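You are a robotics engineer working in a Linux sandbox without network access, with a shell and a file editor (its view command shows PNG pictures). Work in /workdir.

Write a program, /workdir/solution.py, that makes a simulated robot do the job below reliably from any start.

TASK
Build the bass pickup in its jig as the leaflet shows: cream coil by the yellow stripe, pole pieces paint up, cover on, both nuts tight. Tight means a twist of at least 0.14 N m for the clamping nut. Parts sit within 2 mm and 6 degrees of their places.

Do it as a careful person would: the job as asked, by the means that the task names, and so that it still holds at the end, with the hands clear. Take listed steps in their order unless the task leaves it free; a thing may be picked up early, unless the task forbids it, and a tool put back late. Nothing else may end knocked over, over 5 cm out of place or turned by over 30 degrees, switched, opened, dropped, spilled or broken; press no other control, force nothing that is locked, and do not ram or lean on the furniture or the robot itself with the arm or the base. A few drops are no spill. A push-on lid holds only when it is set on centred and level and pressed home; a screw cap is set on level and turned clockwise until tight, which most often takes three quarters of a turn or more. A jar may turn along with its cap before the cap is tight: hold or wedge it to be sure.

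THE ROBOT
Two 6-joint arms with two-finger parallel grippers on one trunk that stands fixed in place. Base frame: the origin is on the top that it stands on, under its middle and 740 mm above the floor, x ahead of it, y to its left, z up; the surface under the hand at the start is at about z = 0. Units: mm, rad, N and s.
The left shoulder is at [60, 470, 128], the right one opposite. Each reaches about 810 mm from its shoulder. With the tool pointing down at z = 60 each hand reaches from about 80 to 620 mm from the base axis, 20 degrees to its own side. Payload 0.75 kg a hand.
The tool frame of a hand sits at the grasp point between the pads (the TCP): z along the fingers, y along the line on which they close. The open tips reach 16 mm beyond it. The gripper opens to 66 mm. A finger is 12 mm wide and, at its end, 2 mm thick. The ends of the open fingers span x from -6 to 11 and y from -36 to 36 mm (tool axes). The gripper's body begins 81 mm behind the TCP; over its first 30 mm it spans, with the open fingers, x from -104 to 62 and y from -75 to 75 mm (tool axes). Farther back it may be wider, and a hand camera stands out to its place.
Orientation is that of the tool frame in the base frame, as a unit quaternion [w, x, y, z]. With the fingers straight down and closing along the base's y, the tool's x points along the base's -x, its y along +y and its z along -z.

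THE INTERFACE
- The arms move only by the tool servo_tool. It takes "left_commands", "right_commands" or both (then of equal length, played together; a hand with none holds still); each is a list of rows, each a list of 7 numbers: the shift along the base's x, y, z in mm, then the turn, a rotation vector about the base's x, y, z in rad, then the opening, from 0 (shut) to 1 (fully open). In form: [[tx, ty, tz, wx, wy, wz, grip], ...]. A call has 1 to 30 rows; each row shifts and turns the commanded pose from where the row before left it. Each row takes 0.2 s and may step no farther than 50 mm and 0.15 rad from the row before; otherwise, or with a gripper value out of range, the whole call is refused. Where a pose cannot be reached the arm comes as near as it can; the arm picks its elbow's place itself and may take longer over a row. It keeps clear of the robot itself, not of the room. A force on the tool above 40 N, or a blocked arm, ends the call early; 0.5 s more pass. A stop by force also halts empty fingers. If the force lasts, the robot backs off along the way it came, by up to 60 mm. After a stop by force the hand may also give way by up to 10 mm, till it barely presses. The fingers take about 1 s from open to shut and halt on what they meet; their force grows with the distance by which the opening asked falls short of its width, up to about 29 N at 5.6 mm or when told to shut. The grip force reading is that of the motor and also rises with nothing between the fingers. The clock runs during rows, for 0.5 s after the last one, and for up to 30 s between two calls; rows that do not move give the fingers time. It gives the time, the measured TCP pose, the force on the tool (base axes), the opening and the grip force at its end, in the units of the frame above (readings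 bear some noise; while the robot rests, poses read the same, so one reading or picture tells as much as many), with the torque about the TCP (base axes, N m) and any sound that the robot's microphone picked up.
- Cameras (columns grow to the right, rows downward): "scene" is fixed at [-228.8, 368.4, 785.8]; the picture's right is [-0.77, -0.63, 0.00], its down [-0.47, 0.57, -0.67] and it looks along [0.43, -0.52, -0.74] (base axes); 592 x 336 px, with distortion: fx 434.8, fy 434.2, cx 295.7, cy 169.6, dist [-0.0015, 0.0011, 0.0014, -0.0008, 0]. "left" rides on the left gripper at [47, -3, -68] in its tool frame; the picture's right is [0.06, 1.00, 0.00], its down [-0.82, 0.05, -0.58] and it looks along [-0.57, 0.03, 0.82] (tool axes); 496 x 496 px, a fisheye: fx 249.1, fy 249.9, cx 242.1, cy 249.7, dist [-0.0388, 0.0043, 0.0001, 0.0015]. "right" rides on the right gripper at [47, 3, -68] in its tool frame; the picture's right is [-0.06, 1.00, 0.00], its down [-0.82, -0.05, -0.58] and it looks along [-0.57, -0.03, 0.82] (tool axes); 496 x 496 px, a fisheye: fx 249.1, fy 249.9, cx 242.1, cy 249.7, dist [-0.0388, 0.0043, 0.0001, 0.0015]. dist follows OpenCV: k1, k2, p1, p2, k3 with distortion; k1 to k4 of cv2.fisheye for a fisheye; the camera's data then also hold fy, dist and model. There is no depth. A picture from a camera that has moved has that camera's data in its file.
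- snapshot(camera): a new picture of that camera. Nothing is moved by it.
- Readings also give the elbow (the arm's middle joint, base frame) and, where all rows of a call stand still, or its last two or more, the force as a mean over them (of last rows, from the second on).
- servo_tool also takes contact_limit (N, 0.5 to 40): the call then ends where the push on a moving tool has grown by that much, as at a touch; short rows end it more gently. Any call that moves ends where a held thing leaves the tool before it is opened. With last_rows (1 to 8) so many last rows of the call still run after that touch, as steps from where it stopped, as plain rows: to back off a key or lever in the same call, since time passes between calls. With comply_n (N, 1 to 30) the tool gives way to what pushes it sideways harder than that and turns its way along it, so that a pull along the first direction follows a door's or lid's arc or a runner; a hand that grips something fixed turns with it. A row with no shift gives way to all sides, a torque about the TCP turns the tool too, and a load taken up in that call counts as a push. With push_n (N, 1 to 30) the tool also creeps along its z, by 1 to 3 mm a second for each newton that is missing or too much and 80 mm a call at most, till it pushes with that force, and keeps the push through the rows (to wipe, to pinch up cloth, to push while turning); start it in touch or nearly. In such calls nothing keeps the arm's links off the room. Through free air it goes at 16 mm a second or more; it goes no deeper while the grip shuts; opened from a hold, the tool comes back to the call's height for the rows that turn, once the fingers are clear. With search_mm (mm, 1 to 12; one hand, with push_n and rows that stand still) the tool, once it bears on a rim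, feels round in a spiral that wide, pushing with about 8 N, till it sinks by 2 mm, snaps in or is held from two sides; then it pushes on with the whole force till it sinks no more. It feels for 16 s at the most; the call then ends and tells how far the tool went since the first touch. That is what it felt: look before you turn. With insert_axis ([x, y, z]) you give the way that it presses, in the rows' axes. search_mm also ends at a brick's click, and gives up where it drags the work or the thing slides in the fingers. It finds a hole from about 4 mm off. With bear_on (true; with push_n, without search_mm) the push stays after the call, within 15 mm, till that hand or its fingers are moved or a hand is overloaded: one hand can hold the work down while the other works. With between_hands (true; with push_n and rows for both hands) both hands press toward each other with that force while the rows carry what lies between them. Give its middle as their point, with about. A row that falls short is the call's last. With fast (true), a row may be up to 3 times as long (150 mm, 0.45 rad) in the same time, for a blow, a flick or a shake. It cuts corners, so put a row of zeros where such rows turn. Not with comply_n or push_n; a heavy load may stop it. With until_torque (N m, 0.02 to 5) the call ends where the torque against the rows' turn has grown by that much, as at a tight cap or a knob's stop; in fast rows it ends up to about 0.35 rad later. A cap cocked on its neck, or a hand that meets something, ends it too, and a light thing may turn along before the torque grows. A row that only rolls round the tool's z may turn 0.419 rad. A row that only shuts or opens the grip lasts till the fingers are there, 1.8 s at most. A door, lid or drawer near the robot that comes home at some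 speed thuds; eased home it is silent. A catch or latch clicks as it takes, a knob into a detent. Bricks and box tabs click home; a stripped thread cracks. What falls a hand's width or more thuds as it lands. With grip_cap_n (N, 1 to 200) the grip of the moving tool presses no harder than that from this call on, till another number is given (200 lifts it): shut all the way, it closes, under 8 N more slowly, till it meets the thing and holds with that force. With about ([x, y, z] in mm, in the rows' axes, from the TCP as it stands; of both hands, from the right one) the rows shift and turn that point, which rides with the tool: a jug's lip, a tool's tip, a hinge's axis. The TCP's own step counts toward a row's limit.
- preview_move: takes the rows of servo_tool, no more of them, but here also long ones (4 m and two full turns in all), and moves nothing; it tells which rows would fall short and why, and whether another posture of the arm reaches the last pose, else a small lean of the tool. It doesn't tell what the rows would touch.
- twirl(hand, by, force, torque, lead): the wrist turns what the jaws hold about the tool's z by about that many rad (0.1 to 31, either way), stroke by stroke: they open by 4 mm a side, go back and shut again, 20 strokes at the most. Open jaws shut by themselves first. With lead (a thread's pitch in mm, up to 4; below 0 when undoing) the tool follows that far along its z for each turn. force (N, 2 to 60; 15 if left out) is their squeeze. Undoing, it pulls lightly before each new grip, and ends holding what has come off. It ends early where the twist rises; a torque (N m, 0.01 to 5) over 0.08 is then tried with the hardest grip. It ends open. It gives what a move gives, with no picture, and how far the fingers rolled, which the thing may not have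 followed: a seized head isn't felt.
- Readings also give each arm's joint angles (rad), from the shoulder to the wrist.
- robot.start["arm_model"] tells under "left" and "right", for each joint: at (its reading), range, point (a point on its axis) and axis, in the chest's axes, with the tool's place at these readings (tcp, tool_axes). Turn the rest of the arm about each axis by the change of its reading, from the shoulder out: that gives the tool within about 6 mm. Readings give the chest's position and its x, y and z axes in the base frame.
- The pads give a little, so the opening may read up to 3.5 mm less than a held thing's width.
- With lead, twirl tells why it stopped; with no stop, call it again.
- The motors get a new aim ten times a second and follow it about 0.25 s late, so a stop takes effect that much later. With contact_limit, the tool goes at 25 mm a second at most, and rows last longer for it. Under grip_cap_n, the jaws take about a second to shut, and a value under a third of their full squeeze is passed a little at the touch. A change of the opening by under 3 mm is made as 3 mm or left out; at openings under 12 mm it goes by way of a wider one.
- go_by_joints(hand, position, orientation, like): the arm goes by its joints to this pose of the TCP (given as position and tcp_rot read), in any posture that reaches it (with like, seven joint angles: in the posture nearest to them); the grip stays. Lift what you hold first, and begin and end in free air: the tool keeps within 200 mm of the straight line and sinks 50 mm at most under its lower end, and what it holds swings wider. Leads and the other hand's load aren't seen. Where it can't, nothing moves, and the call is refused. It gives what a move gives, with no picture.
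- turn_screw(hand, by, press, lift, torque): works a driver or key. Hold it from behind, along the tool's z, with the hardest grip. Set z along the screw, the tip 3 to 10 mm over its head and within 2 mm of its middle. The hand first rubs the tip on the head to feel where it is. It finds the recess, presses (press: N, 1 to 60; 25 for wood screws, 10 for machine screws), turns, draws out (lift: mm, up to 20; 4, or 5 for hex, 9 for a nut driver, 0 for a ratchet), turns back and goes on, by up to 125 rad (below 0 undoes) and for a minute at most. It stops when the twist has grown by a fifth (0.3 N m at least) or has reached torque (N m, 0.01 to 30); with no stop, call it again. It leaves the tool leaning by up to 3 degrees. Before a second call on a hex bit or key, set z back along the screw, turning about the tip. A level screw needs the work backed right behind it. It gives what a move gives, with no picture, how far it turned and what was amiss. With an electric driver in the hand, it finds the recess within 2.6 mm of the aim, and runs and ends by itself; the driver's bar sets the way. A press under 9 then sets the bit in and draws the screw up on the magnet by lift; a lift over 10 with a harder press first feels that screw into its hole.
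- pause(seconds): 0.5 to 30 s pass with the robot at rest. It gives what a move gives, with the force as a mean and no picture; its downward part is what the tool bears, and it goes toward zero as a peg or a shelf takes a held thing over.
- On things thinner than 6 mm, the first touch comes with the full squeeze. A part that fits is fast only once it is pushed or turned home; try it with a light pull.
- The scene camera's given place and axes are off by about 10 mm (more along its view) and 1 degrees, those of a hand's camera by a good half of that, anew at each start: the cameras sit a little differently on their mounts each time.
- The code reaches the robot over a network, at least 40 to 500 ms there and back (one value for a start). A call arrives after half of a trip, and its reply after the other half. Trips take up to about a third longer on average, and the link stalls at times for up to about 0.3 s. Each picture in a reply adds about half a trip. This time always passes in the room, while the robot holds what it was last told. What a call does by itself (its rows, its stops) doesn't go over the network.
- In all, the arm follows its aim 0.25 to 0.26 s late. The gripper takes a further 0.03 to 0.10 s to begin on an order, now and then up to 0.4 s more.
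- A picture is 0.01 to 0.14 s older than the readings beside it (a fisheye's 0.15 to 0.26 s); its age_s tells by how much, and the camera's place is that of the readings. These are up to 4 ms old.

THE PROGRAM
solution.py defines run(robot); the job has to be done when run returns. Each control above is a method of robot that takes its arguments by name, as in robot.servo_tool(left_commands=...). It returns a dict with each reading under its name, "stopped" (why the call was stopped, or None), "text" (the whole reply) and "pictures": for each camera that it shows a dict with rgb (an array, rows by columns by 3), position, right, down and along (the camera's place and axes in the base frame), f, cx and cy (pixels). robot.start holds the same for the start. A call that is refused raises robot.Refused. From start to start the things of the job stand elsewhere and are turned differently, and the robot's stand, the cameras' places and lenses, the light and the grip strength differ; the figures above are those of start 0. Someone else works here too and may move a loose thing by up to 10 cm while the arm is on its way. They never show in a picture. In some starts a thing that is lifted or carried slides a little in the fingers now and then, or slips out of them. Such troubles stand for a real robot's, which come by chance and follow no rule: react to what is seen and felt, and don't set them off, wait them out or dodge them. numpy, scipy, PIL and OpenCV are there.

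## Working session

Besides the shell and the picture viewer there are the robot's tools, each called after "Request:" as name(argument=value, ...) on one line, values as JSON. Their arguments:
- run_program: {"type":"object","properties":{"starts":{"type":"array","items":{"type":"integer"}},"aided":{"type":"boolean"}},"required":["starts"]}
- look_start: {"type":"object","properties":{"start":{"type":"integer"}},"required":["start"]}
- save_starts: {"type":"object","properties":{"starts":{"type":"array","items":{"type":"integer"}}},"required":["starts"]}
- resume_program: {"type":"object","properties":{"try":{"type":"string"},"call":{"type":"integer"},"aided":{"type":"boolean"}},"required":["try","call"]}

Start 0 reads:
time: 0.0
left_position: [342.0, 93.1, 226.1]
left_tcp_rot: [-0.004, 0.0, 1.0, 0.005]
left_ft_force: [0.0, 0.5, -0.2]
left_ft_torque: [0.01, 0.02, 0.0]
left_gripper_width: 66.0
left_finger_force: 0.0
left_joint angles: [0.929, 0.422, 0.0, 0.986, 0.0, 1.747, 0.927]
left_elbow: [166.0, 327.9, 376.9]
right_position: [300.8, -187.0, 254.5]
right_tcp_rot: [-0.003, 0.0, 1.0, -0.003]
right_ft_force: [0.5, 0.4, -0.4]
right_ft_torque: [-0.04, 0.01, 0.0]
right_gripper_width: 66.0
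right_finger_force: 0.1
right_joint angles: [0.866, 0.051, 0.0, 1.421, 0.002, 1.677, 0.864]
right_elbow: [108.1, -413.0, 425.1]
chest position: [0.0, 0.1, 127.8]
chest axes: [[1.0, -0.0002, 0.0], [0.0002, 1.0, 0.0], [0.0, 0.0, 1.0]]
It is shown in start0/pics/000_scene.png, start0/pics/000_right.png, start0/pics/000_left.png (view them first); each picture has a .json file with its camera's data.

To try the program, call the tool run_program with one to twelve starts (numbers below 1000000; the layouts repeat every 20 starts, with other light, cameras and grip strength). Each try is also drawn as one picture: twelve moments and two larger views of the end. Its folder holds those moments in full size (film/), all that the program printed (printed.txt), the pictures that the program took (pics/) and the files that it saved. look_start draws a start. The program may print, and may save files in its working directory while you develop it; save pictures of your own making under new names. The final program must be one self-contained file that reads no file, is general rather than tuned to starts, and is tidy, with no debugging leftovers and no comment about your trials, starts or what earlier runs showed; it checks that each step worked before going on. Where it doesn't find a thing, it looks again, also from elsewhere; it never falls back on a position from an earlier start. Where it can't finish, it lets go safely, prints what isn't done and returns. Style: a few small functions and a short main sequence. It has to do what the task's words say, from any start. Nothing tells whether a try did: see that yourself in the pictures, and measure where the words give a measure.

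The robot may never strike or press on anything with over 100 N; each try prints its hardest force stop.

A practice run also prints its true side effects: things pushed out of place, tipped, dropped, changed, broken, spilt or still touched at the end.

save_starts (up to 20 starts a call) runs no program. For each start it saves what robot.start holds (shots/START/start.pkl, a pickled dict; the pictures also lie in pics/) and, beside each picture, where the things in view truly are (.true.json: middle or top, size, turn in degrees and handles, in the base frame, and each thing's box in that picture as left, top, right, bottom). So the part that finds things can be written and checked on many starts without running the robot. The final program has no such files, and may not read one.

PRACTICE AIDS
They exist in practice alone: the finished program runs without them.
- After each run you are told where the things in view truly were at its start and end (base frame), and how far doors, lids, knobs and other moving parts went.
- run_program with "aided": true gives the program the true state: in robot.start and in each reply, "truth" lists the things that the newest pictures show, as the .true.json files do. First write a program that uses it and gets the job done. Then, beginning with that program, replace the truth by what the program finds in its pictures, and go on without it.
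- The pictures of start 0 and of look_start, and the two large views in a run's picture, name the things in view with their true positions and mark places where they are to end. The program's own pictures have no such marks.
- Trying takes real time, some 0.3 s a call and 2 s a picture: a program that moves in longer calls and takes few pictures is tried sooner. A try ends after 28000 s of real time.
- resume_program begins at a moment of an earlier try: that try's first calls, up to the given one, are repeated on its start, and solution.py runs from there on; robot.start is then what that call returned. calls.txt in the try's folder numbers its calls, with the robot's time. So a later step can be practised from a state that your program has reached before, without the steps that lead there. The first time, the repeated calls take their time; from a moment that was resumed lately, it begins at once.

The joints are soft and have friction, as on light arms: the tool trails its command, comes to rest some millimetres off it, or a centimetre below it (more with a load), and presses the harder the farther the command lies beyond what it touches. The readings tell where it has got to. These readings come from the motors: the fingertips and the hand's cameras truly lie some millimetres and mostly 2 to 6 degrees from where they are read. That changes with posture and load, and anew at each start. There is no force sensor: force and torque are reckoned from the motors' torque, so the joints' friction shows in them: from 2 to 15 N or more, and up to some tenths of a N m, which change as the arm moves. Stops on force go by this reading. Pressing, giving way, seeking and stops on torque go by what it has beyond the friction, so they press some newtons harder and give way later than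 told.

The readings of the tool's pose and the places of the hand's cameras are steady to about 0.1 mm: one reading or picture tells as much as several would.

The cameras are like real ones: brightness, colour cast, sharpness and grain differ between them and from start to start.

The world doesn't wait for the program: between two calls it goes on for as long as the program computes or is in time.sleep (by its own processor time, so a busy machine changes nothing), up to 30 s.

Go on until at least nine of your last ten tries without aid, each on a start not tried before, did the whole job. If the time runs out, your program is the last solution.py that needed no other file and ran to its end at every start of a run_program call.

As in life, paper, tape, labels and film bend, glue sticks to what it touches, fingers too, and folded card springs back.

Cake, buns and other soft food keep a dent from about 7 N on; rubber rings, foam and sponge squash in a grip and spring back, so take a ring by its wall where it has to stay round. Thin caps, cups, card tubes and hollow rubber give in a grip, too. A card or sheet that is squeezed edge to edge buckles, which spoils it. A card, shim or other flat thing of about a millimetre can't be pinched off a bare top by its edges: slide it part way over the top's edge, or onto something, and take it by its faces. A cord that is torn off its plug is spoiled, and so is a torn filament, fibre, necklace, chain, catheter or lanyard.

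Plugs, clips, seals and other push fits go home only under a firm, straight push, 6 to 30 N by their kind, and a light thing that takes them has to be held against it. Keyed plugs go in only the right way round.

```bash
cd /workdir; ls -laR . | head -50; for f in start0/pics/*.json; do echo $f; cat $f; echo; done; nproc; free -g; python3 -c "import cv2, scipy, numpy; print(cv2.__version__, scipy.__version__, numpy.__version__)"; pip list 2>/dev/null
```

```text
.:
total 16
drwxr-xr-x  4 agent agent 4096 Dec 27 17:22 .
drwxr-xr-x 22 root  root  4096 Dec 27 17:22 ..
drwxr-xr-x  2 agent agent 4096 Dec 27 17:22 pics
drwxr-xr-x  3 agent agent 4096 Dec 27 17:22 start0

./pics:
total 8
drwxr-xr-x 2 agent agent 4096 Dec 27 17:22 .
drwxr-xr-x 4 agent agent 4096 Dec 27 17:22 ..

./start0:
total 12
drwxr-xr-x 3 agent agent 4096 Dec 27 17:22 .
drwxr-xr-x 4 agent agent 4096 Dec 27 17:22 ..
drwxr-xr-x 2 agent agent 4096 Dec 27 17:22 pics

./start0/pics:
total 988
drwxr-xr-x 2 agent agent   4096 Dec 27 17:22 .
drwxr-xr-x 3 agent agent   4096 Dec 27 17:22 ..
-rw-r--r-- 1 agent agent    270 Jan  1  1970 000_left.json
-rw-r--r-- 1 agent agent 307897 Jan  1  1970 000_left.png
-rw-r--r-- 1 agent agent    272 Jan  1  1970 000_right.json
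-rw-r--r-- 1 agent agent 332191 Jan  1  1970 000_right.png
-rw-r--r-- 1 agent agent    276 Jan  1  1970 000_scene.json
-rw-r--r-- 1 agent agent 340158 Jan  1  1970 000_scene.png
start0/pics/000_left.json
{"position": [295.6, 89.2, 294.7], "right": [-0.0591, 0.9982, 0.0112], "down": [0.8216, 0.0422, 0.5684], "along": [0.5669, 0.0429, -0.8226], "f": 249.1, "cx": 242.1, "cy": 249.7, "fy": 249.9, "dist": [-0.0388, 0.0043, 0.0001, 0.0015], "model": "fisheye", "age_s": 0.216}
start0/pics/000_right.json
{"position": [254.2, -183.9, 323.8], "right": [0.06, 0.9982, -0.0057], "down": [0.8199, -0.0461, 0.5707], "along": [0.5694, -0.0389, -0.8212], "f": 249.1, "cx": 242.1, "cy": 249.7, "fy": 249.9, "dist": [-0.0388, 0.0043, 0.0001, 0.0015], "model": "fisheye", "age_s": 0.232}
start0/pics/000_scene.json
{"position": [-228.8, 368.4, 785.8], "right": [-0.7742, -0.6329, 0.0], "down": [-0.4678, 0.5723, -0.6736], "along": [0.4263, -0.5215, -0.7391], "f": 434.8, "cx": 295.7, "cy": 169.6, "fy": 434.2, "dist": [-0.0015, 0.0011, 0.0014, -0.0008, 0], "model": "radial", "age_s": 0.115}
2
               total        used        free      shared  buff/cache   available
Mem:               3           0           3           0           0           3
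Swap:              0           0           0
4.12.0 1.16.1 2.3.5
```

View /workdir/start0/pics/000_scene.png

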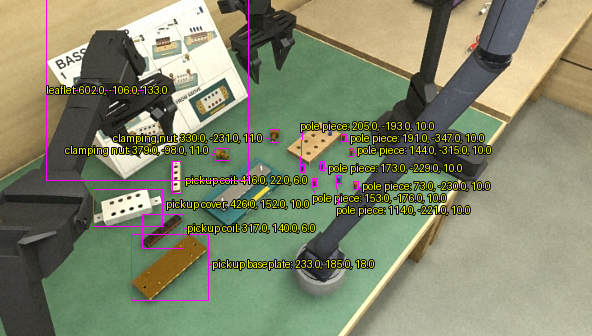

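View /workdir/start0/pics/000_right.png

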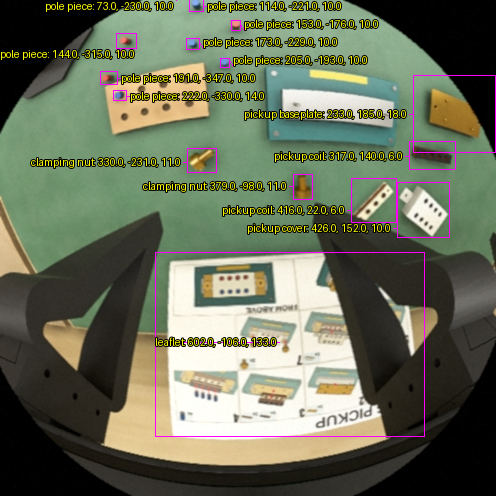

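View /workdir/start0/pics/000_left.png

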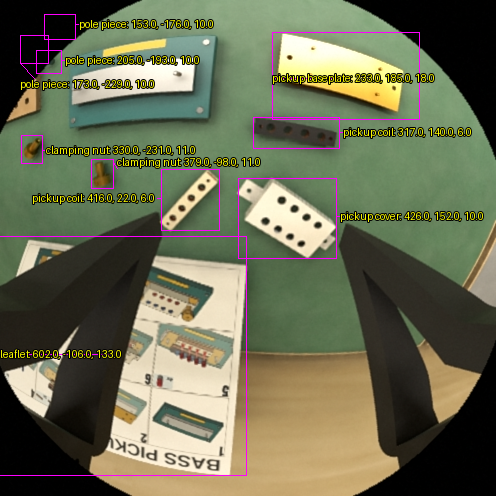

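Request:
save_starts(starts=[0,1,2,3,4,5,6,7,8,9])

```text
shots/0: start.pkl, pics/000_scene.true.json, pics/000_right.true.json, pics/000_left.true.json
shots/1: start.pkl, pics/000_scene.true.json, pics/000_right.true.json, pics/000_left.true.json
shots/2: start.pkl, pics/000_scene.true.json, pics/000_right.true.json, pics/000_left.true.json
shots/3: start.pkl, pics/000_scene.true.json, pics/000_right.true.json, pics/000_left.true.json
shots/4: start.pkl, pics/000_scene.true.json, pics/000_right.true.json, pics/000_left.true.json
shots/5: start.pkl, pics/000_scene.true.json, pics/000_right.true.json, pics/000_left.true.json
shots/6: start.pkl, pics/000_scene.true.json, pics/000_right.true.json, pics/000_left.true.json
shots/7: start.pkl, pics/000_scene.true.json, pics/000_right.true.json, pics/000_left.true.json
shots/8: start.pkl, pics/000_scene.true.json, pics/000_right.true.json, pics/000_left.true.json
shots/9: start.pkl, pics/000_scene.true.json, pics/000_right.true.json, pics/000_left.true.json
```

```bash
cd /workdir; ls -la shots/0 shots/0/pics; cat shots/0/pics/000_scene.true.json; echo; python3 -c "
import pickle
s=pickle.load(open('shots/0/start.pkl','rb'))
for k,v in s.items():
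    if k!='pictures': print(k,':',v)
for k,v in s['pictures'].items(): print(k,{a:(b if a!='rgb' else b.shape) for a,b in v.items()})
"
```

```text
shots/0:
total 2044
drwxr-xr-x  3 agent agent    4096 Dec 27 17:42 .
drwxr-xr-x 12 agent agent    4096 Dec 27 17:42 ..
drwxr-xr-x  2 agent agent    4096 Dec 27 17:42 pics
-rw-r--r--  1 agent agent 2077820 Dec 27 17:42 start.pkl

shots/0/pics:
total 992
drwxr-xr-x 2 agent agent   4096 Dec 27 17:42 .
drwxr-xr-x 3 agent agent   4096 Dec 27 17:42 ..
-rw-r--r-- 1 agent agent    270 Jan  1  1970 000_left.json
-rw-r--r-- 1 agent agent 307611 Jan  1  1970 000_left.png
-rw-r--r-- 1 agent agent   2366 Jan  1  1970 000_left.true.json
-rw-r--r-- 1 agent agent    272 Jan  1  1970 000_right.json
-rw-r--r-- 1 agent agent 324259 Jan  1  1970 000_right.png
-rw-r--r-- 1 agent agent   2513 Jan  1  1970 000_right.true.json
-rw-r--r-- 1 agent agent    276 Jan  1  1970 000_scene.json
-rw-r--r-- 1 agent agent 341590 Jan  1  1970 000_scene.png
-rw-r--r-- 1 agent agent   2495 Jan  1  1970 000_scene.true.json
{"time_s": 0.0, "things": [{"name": "pickup baseplate", "centre": [233.0, 185.0, 18.0], "size": [146.0, 57.0, 8.0], "yaw": -90.0, "tilt": 0, "foot_top_z": [14.0, 22.0], "box": [131, 234, 208, 300]}, {"name": "pickup coil", "centre": [416.0, 22.0, 6.0], "size": [92.0, 18.0, 12.0], "yaw": 140.0, "tilt": 0, "foot_top_z": [0.0, 12.0], "box": [172, 161, 181, 193]}, {"name": "pole piece", "centre": [73.0, -230.0, 10.0], "size": [10.0, 10.0, 20.0], "yaw": -43.0, "tilt": 0, "foot_top_z": [0.0, 20.0], "box": [353, 181, 358, 189]}, {"name": "pole piece", "centre": [144.0, -315.0, 10.0], "size": [10.0, 10.0, 20.0], "yaw": 14.0, "tilt": 0, "foot_top_z": [0.0, 20.0], "box": [349, 148, 353, 156]}, {"name": "pole piece", "centre": [153.0, -176.0, 10.0], "size":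 [10.0, 10.0, 20.0], "yaw": 116.0, "tilt": 0, "foot_top_z": [0.0, 20.0], "box": [312, 178, 316, 186]}, {"name": "pole piece", "centre": [191.0, -347.0, 10.0], "size": [10.0, 10.0, 20.0], "yaw": -127.0, "tilt": 0, "foot_top_z": [0.0, 20.0], "box": [341, 134, 346, 141]}, {"name": "pickup coil", "centre": [317.0, 140.0, 6.0], "size": [92.0, 18.0, 12.0], "yaw": 90.0, "tilt": 0, "foot_top_z": [0.0, 12.0], "box": [142, 214, 183, 248]}, {"name": "pole piece", "centre": [173.0, -229.0, 10.0], "size": [10.0, 10.0, 20.0], "yaw": 5.0, "tilt": 0, "foot_top_z": [0.0, 20.0], "box": [320, 161, 324, 170]}, {"name": "pole piece", "centre": [222.0, -330.0, 14.0], "size": [10.0, 10.0, 20.0], "yaw": -90.0, "tilt": 0, "foot_top_z": [4.0, 24.0]}, {"name": "pole piece", "centre": [205.0, -193.0, 10.0], "size": [10.0, 10.0, 20.0], "yaw": 113.0, "tilt": 0, "foot_top_z": [0.0, 20.0], "box": [300, 164, 304, 172]}, {"name": "pole piece", "centre": [114.0, -221.0, 10.0], "size": [10.0, 10.0, 20.0], "yaw": 143.0, "tilt": 0, "foot_top_z": [0.0, 20.0], "box": [336, 175, 341, 183]}, {"name": "pickup cover", "centre": [426.0, 152.0, 10.0], "size": [146.0, 57.0, 20.0], "yaw": -117.0, "tilt": 0, "foot_top_z": [0.0, 20.0], "box": [93, 189, 162, 226]}, {"name": "clamping nut", "centre": [379.0, -98.0, 11.0], "size": [22.0, 22.0, 30.0], "yaw": -174.0, "tilt": 90, "foot_top_z": [0.0, 22.0], "box": [215, 148, 229, 160]}, {"name": "clamping nut", "centre": [330.0, -231.0, 11.0], "size": [22.0, 22.0, 30.0], "yaw": 122.0, "tilt": 90, "foot_top_z": [0.0, 22.0], "box": [269, 129, 279, 142]}, {"name": "leaflet", "centre": [602.0, -106.0, 133.0], "size": [420.0, 193.0, 265.0], "yaw": -90.0, "tilt": 0, "foot_top_z": [0.0, 265.0], "box": [46, -1, 248, 180]}]}
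stopped : None
text : time: 0.0
left_position: [342.0, 93.1, 226.1]
left_tcp_rot: [-0.004, 0.0, 1.0, 0.005]
left_ft_force: [0.0, 0.5, -0.2]
left_ft_torque: [0.01, 0.02, 0.0]
left_gripper_width: 66.0
left_finger_force: 0.0
left_joint angles: [0.929, 0.422, 0.0, 0.986, 0.0, 1.747, 0.927]
left_elbow: [166.0, 327.9, 376.9]
right_position: [300.8, -187.0, 254.5]
right_tcp_rot: [-0.003, 0.0, 1.0, -0.003]
right_ft_force: [0.5, 0.4, -0.4]
right_ft_torque: [-0.04, 0.01, 0.0]
right_gripper_width: 66.0
right_finger_force: 0.1
right_joint angles: [0.866, 0.051, 0.0, 1.421, 0.002, 1.677, 0.864]
right_elbow: [108.1, -413.0, 425.1]
chest position: [0.0, 0.1, 127.8]
chest axes: [[1.0, -0.0002, 0.0], [0.0002, 1.0, 0.0], [0.0, 0.0, 1.0]]
time : 0.0
left_position : [342.0, 93.1, 226.1]
left_tcp_rot : [-0.004, 0.0, 1.0, 0.005]
left_ft_force : [0.0, 0.5, -0.2]
left_ft_torque : [0.01, 0.02, 0.0]
left_gripper_width : 66.0
left_finger_force : 0.0
left_joint angles : [0.929, 0.422, 0.0, 0.986, 0.0, 1.747, 0.927]
left_elbow : [166.0, 327.9, 376.9]
right_position : [300.8, -187.0, 254.5]
right_tcp_rot : [-0.003, 0.0, 1.0, -0.003]
right_ft_force : [0.5, 0.4, -0.4]
right_ft_torque : [-0.04, 0.01, 0.0]
right_gripper_width : 66.0
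right_finger_force : 0.1
right_joint angles : [0.866, 0.051, 0.0, 1.421, 0.002, 1.677, 0.864]
right_elbow : [108.1, -413.0, 425.1]
chest position : [0.0, 0.1, 127.8]
chest axes : [[1.0, -0.0002, 0.0], [0.0002, 1.0, 0.0], [0.0, 0.0, 1.0]]
arm_model : {'left': {'at': [0.92834, 0.42289, 0.0, 0.98524, 0.0007, 1.74725, 0.92712], 'range': [[-3.05433, 3.05433], [-1.81514, 1.22173], [0.0, 0.0], [0.03491, 3.10669], [-3.05433, 3.05433], [-1.8326, 2.19911], [-3.05433, 3.05433]], 'point': [[60.0, 470.0, -48.0], [60.0, 470.0, 0.0], [60.0, 470.0, 0.0], [166.3, 327.9, 249.2], [284.6, 169.9, 281.5], [343.7, 90.9, 297.7], [342.8, 92.1, 193.0]], 'axis': [[0.0, 0.0, -1.0], [0.8006, 0.5992, 0.0], [0.0, 0.0, 0.0], [0.8006, 0.5992, 0.0], [-0.5913, 0.79, -0.1618], [0.8006, 0.5991, -0.0008], [0.0089, -0.0107, 0.9999]], 'slides': [False, False, False, False, False, False, False], 'tcp': [342.0, 93.1, 98.0], 'tool_axes': [[-1.0, 0.0004, 0.0081], [0.0005, 0.9999, 0.0107], [-0.0081, 0.0107, -0.9999]]}, 'right': {'at': [0.86481, 0.05131, 0.0, 1.42017, 0.00105, 1.67813, 0.86394], 'range': [[-3.05433, 3.05433], [-1.81514, 1.22173], [0.0, 0.0], [0.03491, 3.10669], [-3.05433, 3.05433], [-1.8326, 2.19911], [-3.05433, 3.05433]], 'point': [[60.0, -470.0, -48.0], [60.0, -470.0, 0.0], [60.0, -470.0, 0.0], [108.6, -413.0, 296.6], [237.7, -261.6, 316.4], [302.2, -185.9, 326.3], [301.6, -186.4, 221.6]], 'axis': [[0.0, 0.0, 1.0], [-0.761, 0.6488, 0.0], [0.0, 0.0, 0.0], [-0.761, 0.6488, 0.0], [0.6456, 0.7573, 0.0991], [-0.7611, 0.6487, 0.0011], [-0.0061, -0.0055, -1.0]], 'slides': [False, False, False, False, False, False, False], 'tcp': [301.1, -186.9, 126.6], 'tool_axes': [[-1.0, -0.0001, 0.0053], [-0.0002, 1.0, -0.0055], [-0.0053, -0.0055, -1.0]]}}
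scene {'position': array([-228.8,  368.4,  785.8]), 'right': array([-0.7742, -0.6329,  0.    ]), 'down': array([-0.4678,  0.5723, -0.6736]), 'along': array([ 0.4263, -0.5215, -0.7391]), 'f': 434.8, 'cx': 295.7, 'cy': 169.6, 'fy': 434.2, 'dist': array([-0.0015,  0.0011,  0.0014, -0.0008,  0.    ]), 'model': 'radial', 'age_s': 0.115, 'rgb': (336, 592, 3)}
right {'position': array([ 254.2, -183.9,  323.8]), 'right': array([ 0.06  ,  0.9982, -0.0057]), 'down': array([ 0.8199, -0.0461,  0.5707]), 'along': array([ 0.5694, -0.0389, -0.8212]), 'f': 249.1, 'cx': 242.1, 'cy': 249.7, 'fy': 249.9, 'dist': array([-0.0388,  0.0043,  0.0001,  0.0015]), 'model': 'fisheye', 'age_s': 0.232, 'rgb': (496, 496, 3)}
left {'position': array([295.6,  89.2, 294.7]), 'right': array([-0.0591,  0.9982,  0.0112]), 'down': array([0.8216, 0.0422, 0.5684]), 'along': array([ 0.5669,  0.0429, -0.8226]), 'f': 249.1, 'cx': 242.1, 'cy': 249.7, 'fy': 249.9, 'dist': array([-0.0388,  0.0043,  0.0001,  0.0015]), 'model': 'fisheye', 'age_s': 0.216, 'rgb': (496, 496, 3)}
```

Request:
save_starts(starts=[10,11,12,13,14,15,16,17,18,19])

```text
shots/10: start.pkl, pics/000_scene.true.json, pics/000_right.true.json, pics/000_left.true.json
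shots/11: start.pkl, pics/000_scene.true.json, pics/000_right.true.json, pics/000_left.true.json
shots/12: start.pkl, pics/000_scene.true.json, pics/000_right.true.json, pics/000_left.true.json
shots/13: start.pkl, pics/000_scene.true.json, pics/000_right.true.json, pics/000_left.true.json
shots/14: start.pkl, pics/000_scene.true.json, pics/000_right.true.json, pics/000_left.true.json
shots/15: start.pkl, pics/000_scene.true.json, pics/000_right.true.json, pics/000_left.true.json
shots/16: start.pkl, pics/000_scene.true.json, pics/000_right.true.json, pics/000_left.true.json
shots/17: start.pkl, pics/000_scene.true.json, pics/000_right.true.json, pics/000_left.true.json
shots/18: start.pkl, pics/000_scene.true.json, pics/000_right.true.json, pics/000_left.true.json
shots/19: start.pkl, pics/000_scene.true.json, pics/000_right.true.json, pics/000_left.true.json
```

```bash
cd /workdir; mkdir -p tmp; cat > tools.py <<'E'
import pickle, json, numpy as np, cv2
def load(s): return pickle.load(open(f'/workdir/shots/{s}/start.pkl','rb'))
def truth(s,cam='scene'): return json.load(open(f'/workdir/shots/{s}/pics/000_{cam}.true.json'))['things']
def save(name,rgb,scale=1):
    if scale!=1: rgb=cv2.resize(rgb,None,fx=scale,fy=scale,interpolation=cv2.INTER_CUBIC)
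    cv2.imwrite('/workdir/tmp/'+name+'.png',rgb[...,::-1])
E
python3 -c "
from tools import *
s=load(0)
save('a',s['pictures']['scene']['rgb'],3)
save('b',s['pictures']['right']['rgb'][::-1,::-1],3)
for i in range(20):
    T={}
    for c in ['scene','left','right']:
        for t in truth(i,c): T[(t['name'],tuple(t['centre']))]=t
    print('--',i, load(i)['left_position'], load(i)['right_position'])
    for n in ['pickup baseplate','pickup coil','pickup cover','clamping nut','pole piece','leaflet']:
        print('  ',n,' '.join(str([int(x) for x in t['centre']])+('y%d'%t['yaw'] if n!='pole piece' else '')+('t%d'%t['tilt'] if t['tilt'] else '') for k,t in T.items() if k[0]==n))
    print([k for k in T if k[0] not in ['pickup baseplate','pickup coil','pickup cover','clamping nut','pole piece','leaflet']])
"
```

```text
-- 0 [342.0, 93.1, 226.1] [300.8, -187.0, 254.5]
   pickup baseplate [233, 185, 18]y-90
   pickup coil [416, 22, 6]y140 [317, 140, 6]y90
   pickup cover [426, 152, 10]y-117
   clamping nut [379, -98, 11]y-174t90 [330, -231, 11]y122t90
   pole piece [73, -230, 10] [144, -315, 10] [153, -176, 10] [191, -347, 10] [173, -229, 10] [222, -330, 14] [205, -193, 10] [114, -221, 10]
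   leaflet [602, -106, 133]y-90
[]
-- 1 [277.2, 88.0, 277.3] [367.7, -199.8, 227.3]
   pickup baseplate [233, 185, 18]y-90
   pickup coil [315, 151, 6]y119 [252, 338, 6]y152
   pickup cover [402, 151, 10]y-81
   clamping nut [381, -65, 11]y66t90 [314, -234, 11]y-64t90
   pole piece [125, -104, 10] [76, -249, 10] [109, -248, 10] [254, -330, 14] [82, -173, 10] [222, -330, 14] [416, -167, 10] [172, -212, 10]
   leaflet [590, 4, 133]y-97
[]
-- 2 [343.9, 238.9, 261.6] [286.3, -48.8, 269.9]
   pickup baseplate [133, 235, 18]y-90
   pickup coil [199, 164, 6]y75 [371, 310, 6]y-79
   pickup cover [293, 170, 10]y-63
   clamping nut [337, -83, 11]y99t90 [363, -287, 11]y-49t90
   pole piece [52, -145, 10] [64, -103, 10] [190, -291, 10] [101, -330, 10] [277, -50, 10]
   leaflet [487, 4, 133]y-87
[]
-- 3 [396.4, 469.3, 274.7] [309.0, -387.7, 279.3]
   pickup baseplate [83, 185, 18]y-90
   pickup coil [259, -26, 6]y172 [190, 282, 6]y-95
   pickup cover [238, 104, 10]y-96
   clamping nut [183, -215, 11]y-65t90 [295, -272, 11]y-86t90
   pole piece [130, -327, 10] [252, -236, 10] [206, -301, 10] [171, -371, 10] [149, -288, 10]
   leaflet [437, -117, 133]y-89
[]
-- 4 [321.2, 151.8, 269.7] [329.1, -131.2, 227.0]
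   pickup baseplate [283, 235, 18]y-90
   pickup coil [353, 139, 6]y3 [374, 355, 6]y-120
   pickup cover [476, 210, 10]y-97
   clamping nut [467, -148, 11]y-49t90 [392, -337, 11]y-81t90
   pole piece [173, -217, 10] [162, -257, 10] [245, -256, 10] [304, -280, 14] [327, -144, 10] [187, -182, 10] [213, -101, 10] [304, -250, 14]
   leaflet [633, -102, 133]y-97
[]
-- 5 [333.5, 120.1, 268.6] [406.3, -276.5, 227.7]
   pickup baseplate [133, 185, 18]y-90
   pickup coil [205, 159, 6]y-94 [149, 324, 6]y-25
   pickup cover [323, 186, 10]y-121
   clamping nut [233, -141, 11]y89t90 [219, -199, 11]y130t90
   pole piece [17, -177, 10] [122, -300, 14] [143, -191, 10] [-31, -200, 10] [43, -129, 10] [61, -239, 10] [43, -93, 10] [203, -241, 10]
   leaflet [421, -170, 133]y-81
[]
-- 6 [284.9, 57.1, 276.4] [314.8, -163.6, 261.1]
   pickup baseplate [233, 185, 18]y-90
   pickup coil [280, 81, 6]y173 [268, 339, 6]y155
   pickup cover [376, 272, 10]y79
   clamping nut [433, -166, 15]y-109 [403, -268, 11]y-140t90
   pole piece [297, -226, 5]t90 [108, -327, 10] [166, -201, 10] [222, -300, 14] [346, -77, 10] [77, -249, 10] [180, -158, 10] [254, -300, 14]
   leaflet [590, -115, 133]y-81
[]
-- 7 [330.9, 125.5, 226.3] [337.4, -107.8, 226.4]
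   pickup baseplate [283, 235, 18]y-90
   pickup coil [381, 165, 6]y162 [436, 353, 6]y170
   pickup cover [487, 208, 10]y-94
   clamping nut [395, -126, 11]y42t90 [462, -223, 11]y-155t90
   pole piece [362, -178, 10] [272, -250, 14] [304, -220, 14] [365, -352, 10] [342, -125, 10] [272, -280, 14] [304, -190, 14] [304, -250, 14]
   leaflet [649, -71, 133]y-87
[]
-- 8 [328.7, 132.6, 226.4] [331.4, -125.6, 226.8]
   pickup baseplate [283, 235, 18]y-90
   pickup coil [417, 2, 6]y115 [386, 213, 6]y-5
   pickup cover [497, 197, 10]y87
   clamping nut [337, -148, 11]y-106t90 [386, -347, 11]y-157t90
   pole piece [272, -190, 14] [139, -233, 10] [365, -195, 10] [337, -353, 10] [76, -216, 10] [221, -213, 10] [412, -106, 10] [182, -230, 10]
   leaflet [619, -108, 133]y-90
[]
-- 9 [310.3, 171.9, 268.1] [343.1, -87.9, 225.9]
   pickup baseplate [133, 235, 18]y-90
   pickup coil [80, 51, 6]y82 [178, 349, 6]y-5
   pickup cover [304, 224, 10]y95
   clamping nut [266, -142, 11]y-102t90 [369, -278, 11]y75t90
   pole piece [154, -190, 14] [97, -223, 10] [-32, -101, 10] [154, -280, 14] [133, -104, 10] [23, -165, 10] [207, -146, 10] [41, -216, 10]
   leaflet [475, -20, 133]y-94
[]
-- 10 [347.1, 72.9, 225.4] [381.2, -241.1, 227.2]
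   pickup baseplate [133, 185, 18]y-90
   pickup coil [206, 109, 6]y-131 [175, 325, 6]y-117
   pickup cover [348, 212, 10]y59
   clamping nut [261, -224, 11]y-135t90 [254, -345, 11]y103t90
   pole piece [36, -207, 10] [191, -404, 10] [9, -289, 10] [47, -270, 10] [236, -296, 10] [63, -62, 10] [183, -289, 10]
   leaflet [406, -102, 133]y-89
[]
-- 11 [367.0, 201.1, 226.8] [316.5, -159.8, 227.2]
   pickup baseplate [283, 235, 18]y-90
   pickup coil [441, 13, 6]y-69 [371, 249, 6]y139
   pickup cover [467, 153, 10]y-86
   clamping nut [434, -138, 11]y-4t90 [383, -241, 11]y-95t90
   pole piece [197, -69, 10] [125, -156, 10] [329, -255, 10] [362, -376, 10] [180, -234, 10] [218, -371, 10] [315, -160, 10] [355, -190, 10]
   leaflet [641, 48, 133]y-87
[]
-- 12 [322.0, 148.5, 226.8] [324.3, -142.0, 227.2]
   pickup baseplate [283, 235, 18]y-90
   pickup coil [352, 172, 6]y-69 [363, 284, 6]y-90
   pickup cover [444, 278, 10]y-107
   clamping nut [454, -198, 11]y-70t90
   pole piece [412, -97, 10] [246, -242, 10] [205, -210, 10] [139, -162, 10] [375, -247, 10] [222, -125, 10] [174, -129, 10] [270, -349, 10]
   leaflet [651, 27, 133]y-89
[]
-- 13 [344.1, 85.3, 257.0] [361.8, -210.3, 226.9]
   pickup baseplate [183, 235, 18]y-90
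   pickup coil [390, 66, 6]y93 [280, 338, 6]y-108
   pickup cover [358, 225, 10]y-86
   clamping nut [231, -155, 11]y-161t90 [381, -170, 11]y134t90
   pole piece [6, -75, 10] [139, -332, 10] [126, -151, 10] [263, -301, 10] [-2, -248, 10] [234, -422, 10] [204, -190, 14] [31, -183, 10]
   leaflet [553, -35, 133]y-95
[]
-- 14 [289.8, 302.4, 322.1] [289.7, -8.2, 225.6]
   pickup baseplate [183, 285, 18]y-90
   pickup coil [302, 229, 6]y87 [327, 424, 6]y15
   pickup cover [439, 315, 10]y-8
   clamping nut [369, -69, 11]y95t90 [311, -83, 11]y128t90
   pole piece [143, -134, 10] [70, -115, 10] [71, 6, 10] [204, -230, 14] [15, -79, 10] [251, -277, 10] [242, -76, 10] [263, -140, 10]
   leaflet [522, -17, 133]y-88
[]
-- 15 [332.1, 123.9, 227.2] [327.8, -133.7, 260.4]
   pickup baseplate [133, 235, 18]y-90
   pickup coil [325, 18, 6]y-156 [224, 252, 6]y65
   pickup cover [321, 248, 10]y-70
   clamping nut [295, -65, 11]y29t90 [293, -212, 11]y169t90
   pole piece [180, -239, 10] [106, -132, 10] [73, -97, 10] [154, -280, 14] [-18, -213, 10] [202, -365, 10] [96, -238, 10] [47, -283, 10]
   leaflet [516, -78, 133]y-88
[]
-- 16 [324.5, 142.1, 227.1] [354.6, -222.1, 228.0]
   pickup baseplate [233, 235, 18]y-90
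   pickup coil [281, 128, 6]y-6 [318, 220, 6]y-52
   pickup cover [436, 222, 10]y-70
   clamping nut [309, -162, 11]y-76t90 [314, -256, 11]y-64t90
   pole piece [148, -142, 10] [128, -239, 10] [170, -52, 10] [196, -260, 10] [165, -183, 10] [179, -296, 5]t90
   leaflet [496, -113, 133]y-82
[]
-- 17 [346.4, 75.9, 225.7] [316.4, -159.1, 227.3]
   pickup baseplate [233, 185, 18]y-90
   pickup coil [318, 106, 6]y-90 [173, 350, 6]y-43
   pickup cover [411, 109, 10]y92
   clamping nut [292, -167, 11]y29t90 [354, -315, 11]y74t90
   pole piece [159, -153, 10] [84, -276, 10] [185, -67, 10] [167, -343, 10] [138, -217, 10] [222, -330, 14] [201, -173, 10] [43, -207, 10]
   leaflet [595, -57, 133]y-97
[]
-- 18 [347.6, 233.6, 250.3] [336.5, -110.9, 226.9]
   pickup baseplate [83, 235, 18]y-90
   pickup coil [208, 132, 6]y140 [170, 357, 6]y95
   pickup cover [341, 244, 10]y-135
   clamping nut [275, -132, 11]y50t90 [217, -267, 11]y177t90
   pole piece [-7, -145, 10] [72, -250, 14] [57, -140, 10] [275, -179, 10] [104, -145, 5]t90 [-4, -344, 10] [-68, -267, 10]
   leaflet [440, -74, 133]y-96
[]
-- 19 [361.6, 210.8, 227.2] [329.6, -131.3, 227.0]
   pickup baseplate [283, 235, 18]y-90
   pickup coil [322, 141, 6]y-175 [418, 361, 6]y31
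   pickup cover [474, 260, 10]y-17
   clamping nut [407, -107, 11]y-57t90 [292, -394, 11]y-78t90
   pole piece [118, -61, 10] [245, -282, 10] [304, -220, 14] [430, -214, 10] [245, -195, 10] [133, -331, 10] [147, -67, 10] [247, -235, 10]
   leaflet [624, -78, 133]y-100
[]
```

View /workdir/tmp/a.png

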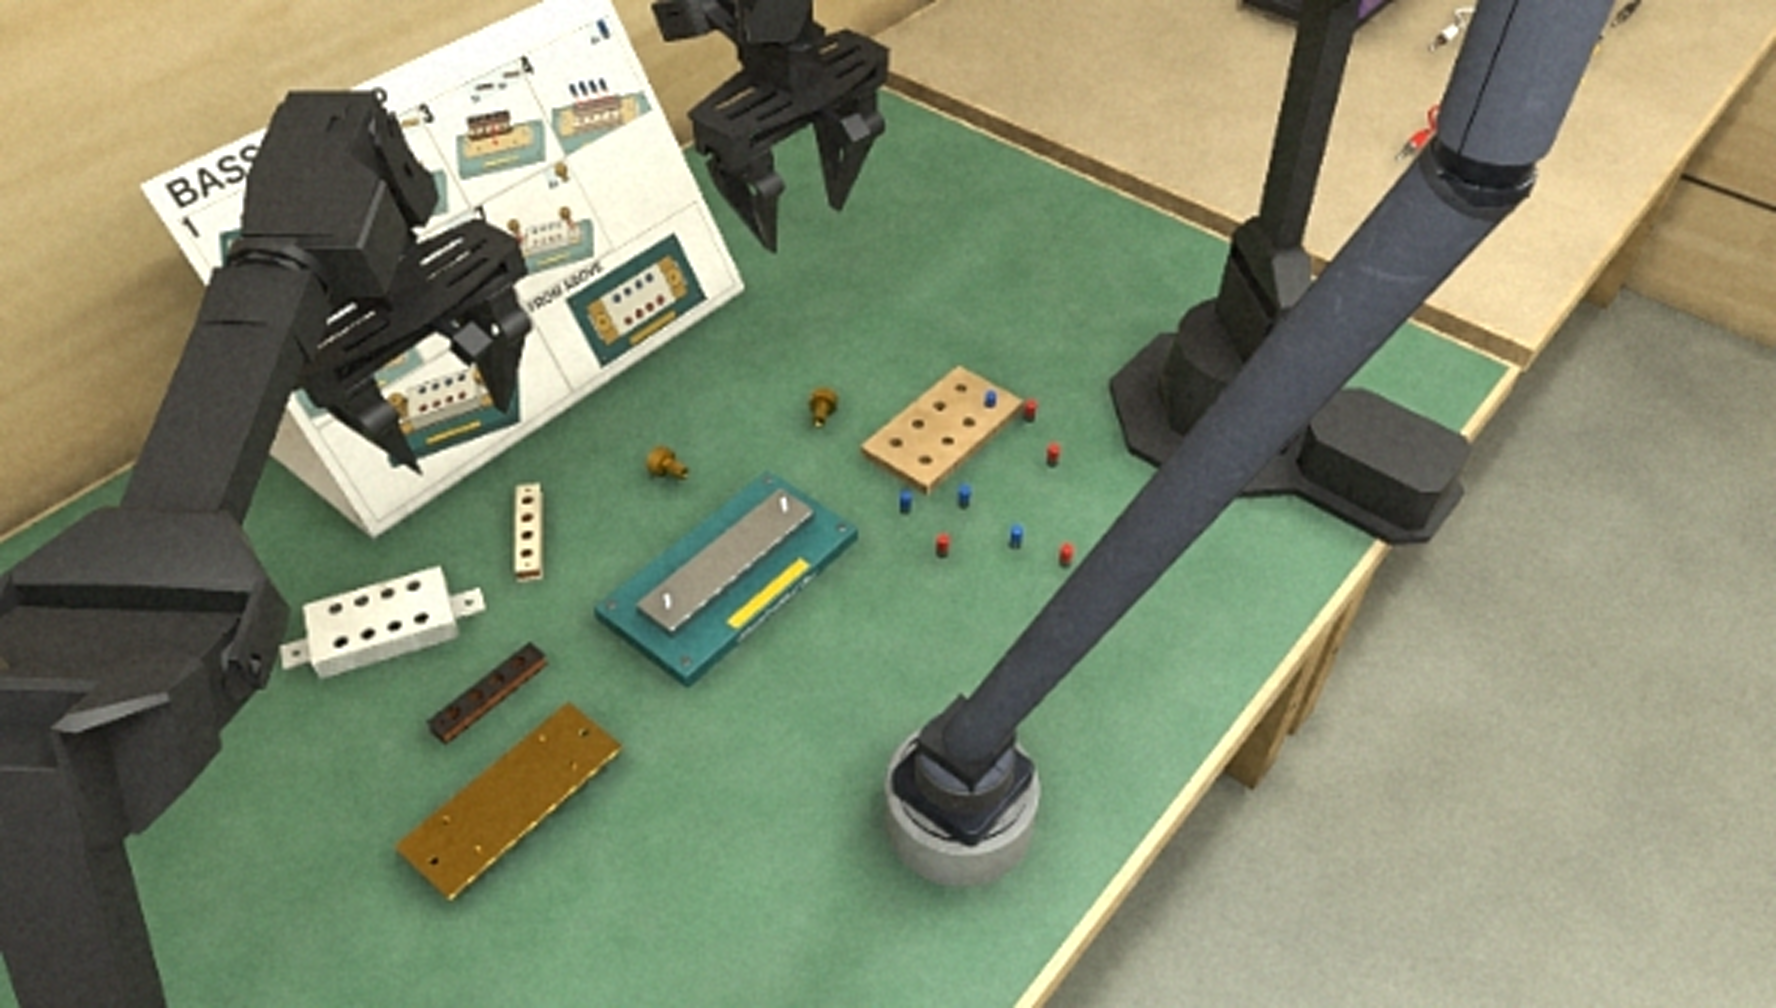

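View /workdir/tmp/b.png

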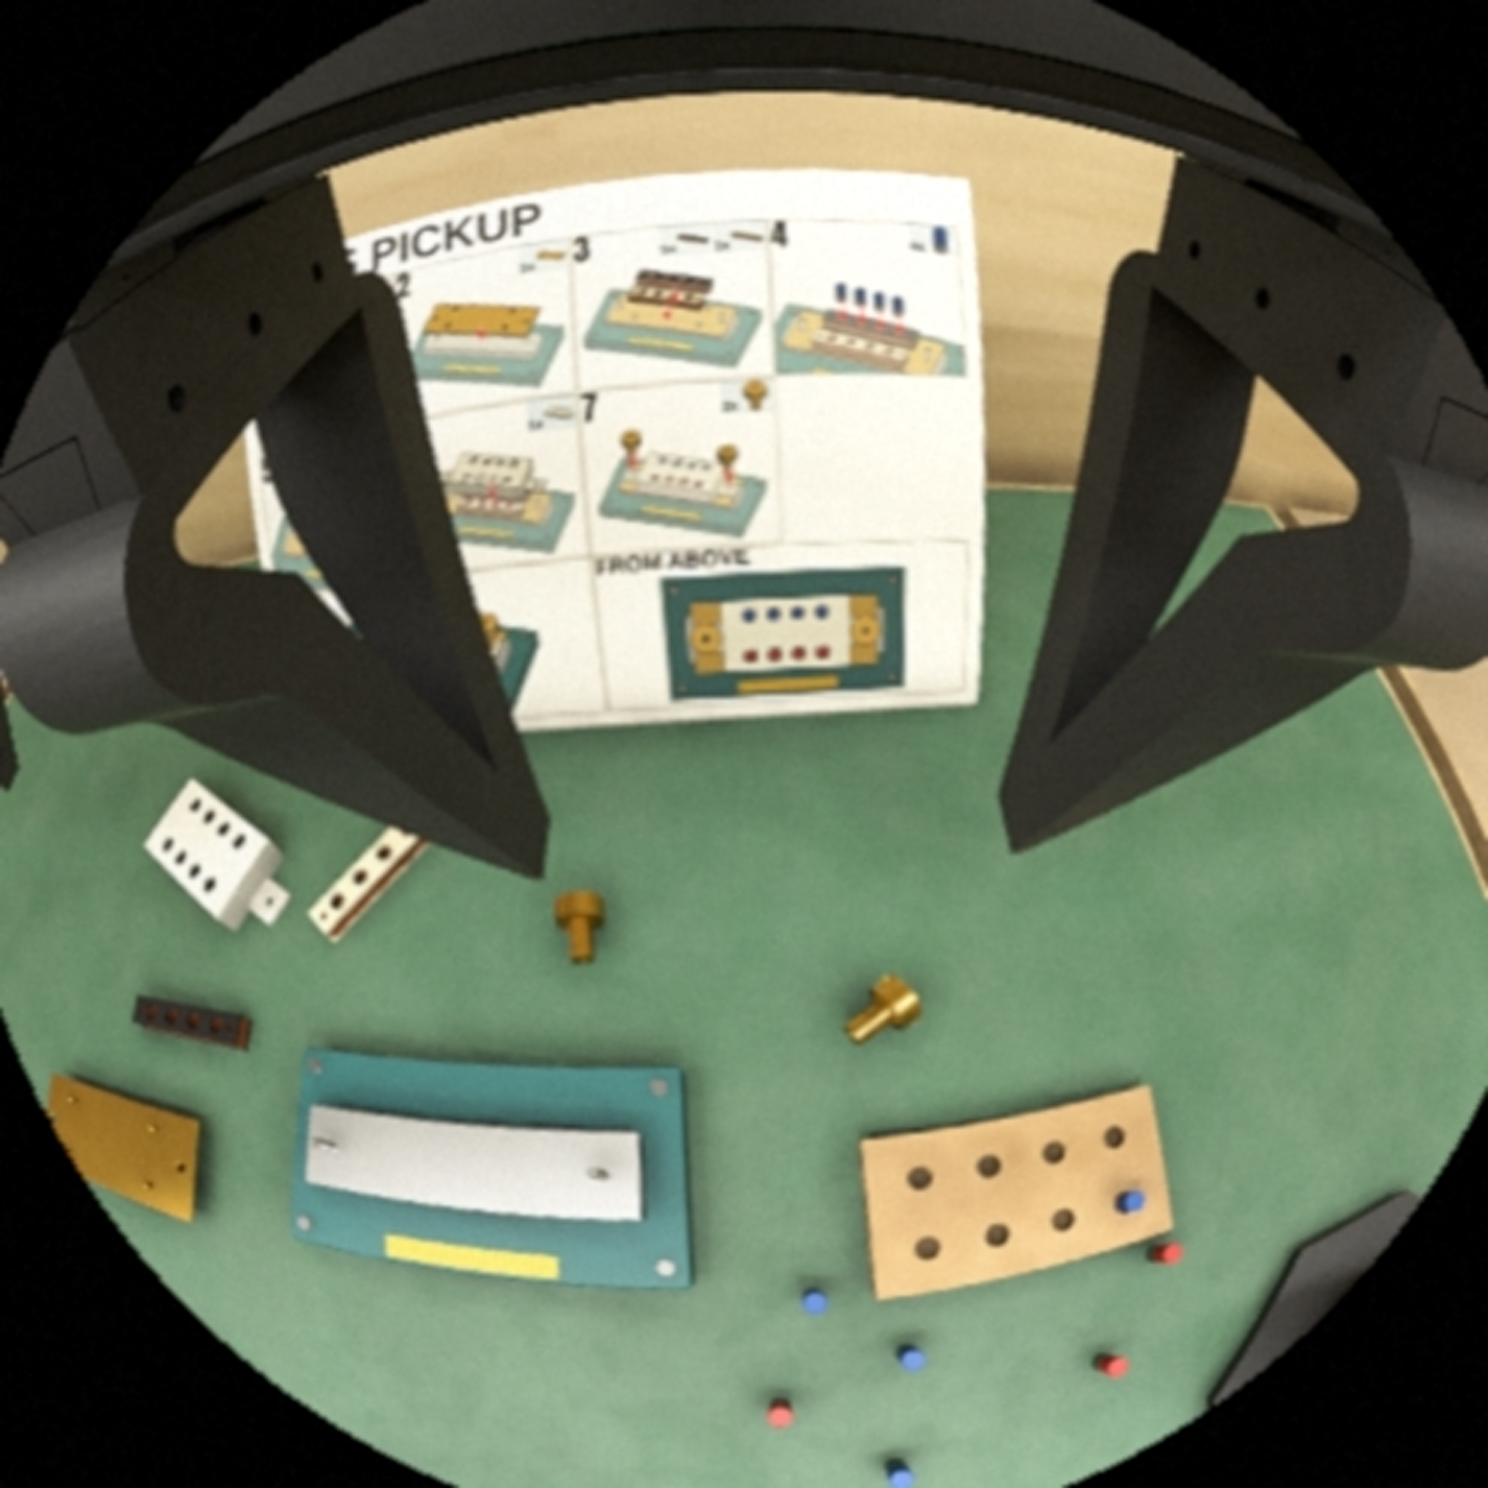

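```bash
cd /workdir; python3 -c "
from tools import *
ims=[load(i)['pictures']['scene']['rgb'] for i in range(20)]
for i,m in enumerate(ims): cv2.putText(m,str(i),(5,25),0,0.9,(255,0,255),2)
save('a',np.vstack([np.hstack(ims[r*3+1:r*3+4]) for r in range(3)]))
save('b',np.vstack([np.hstack(ims[r*3+10:r*3+13]) for r in range(3)]))
"
```

```text
(no output)
```

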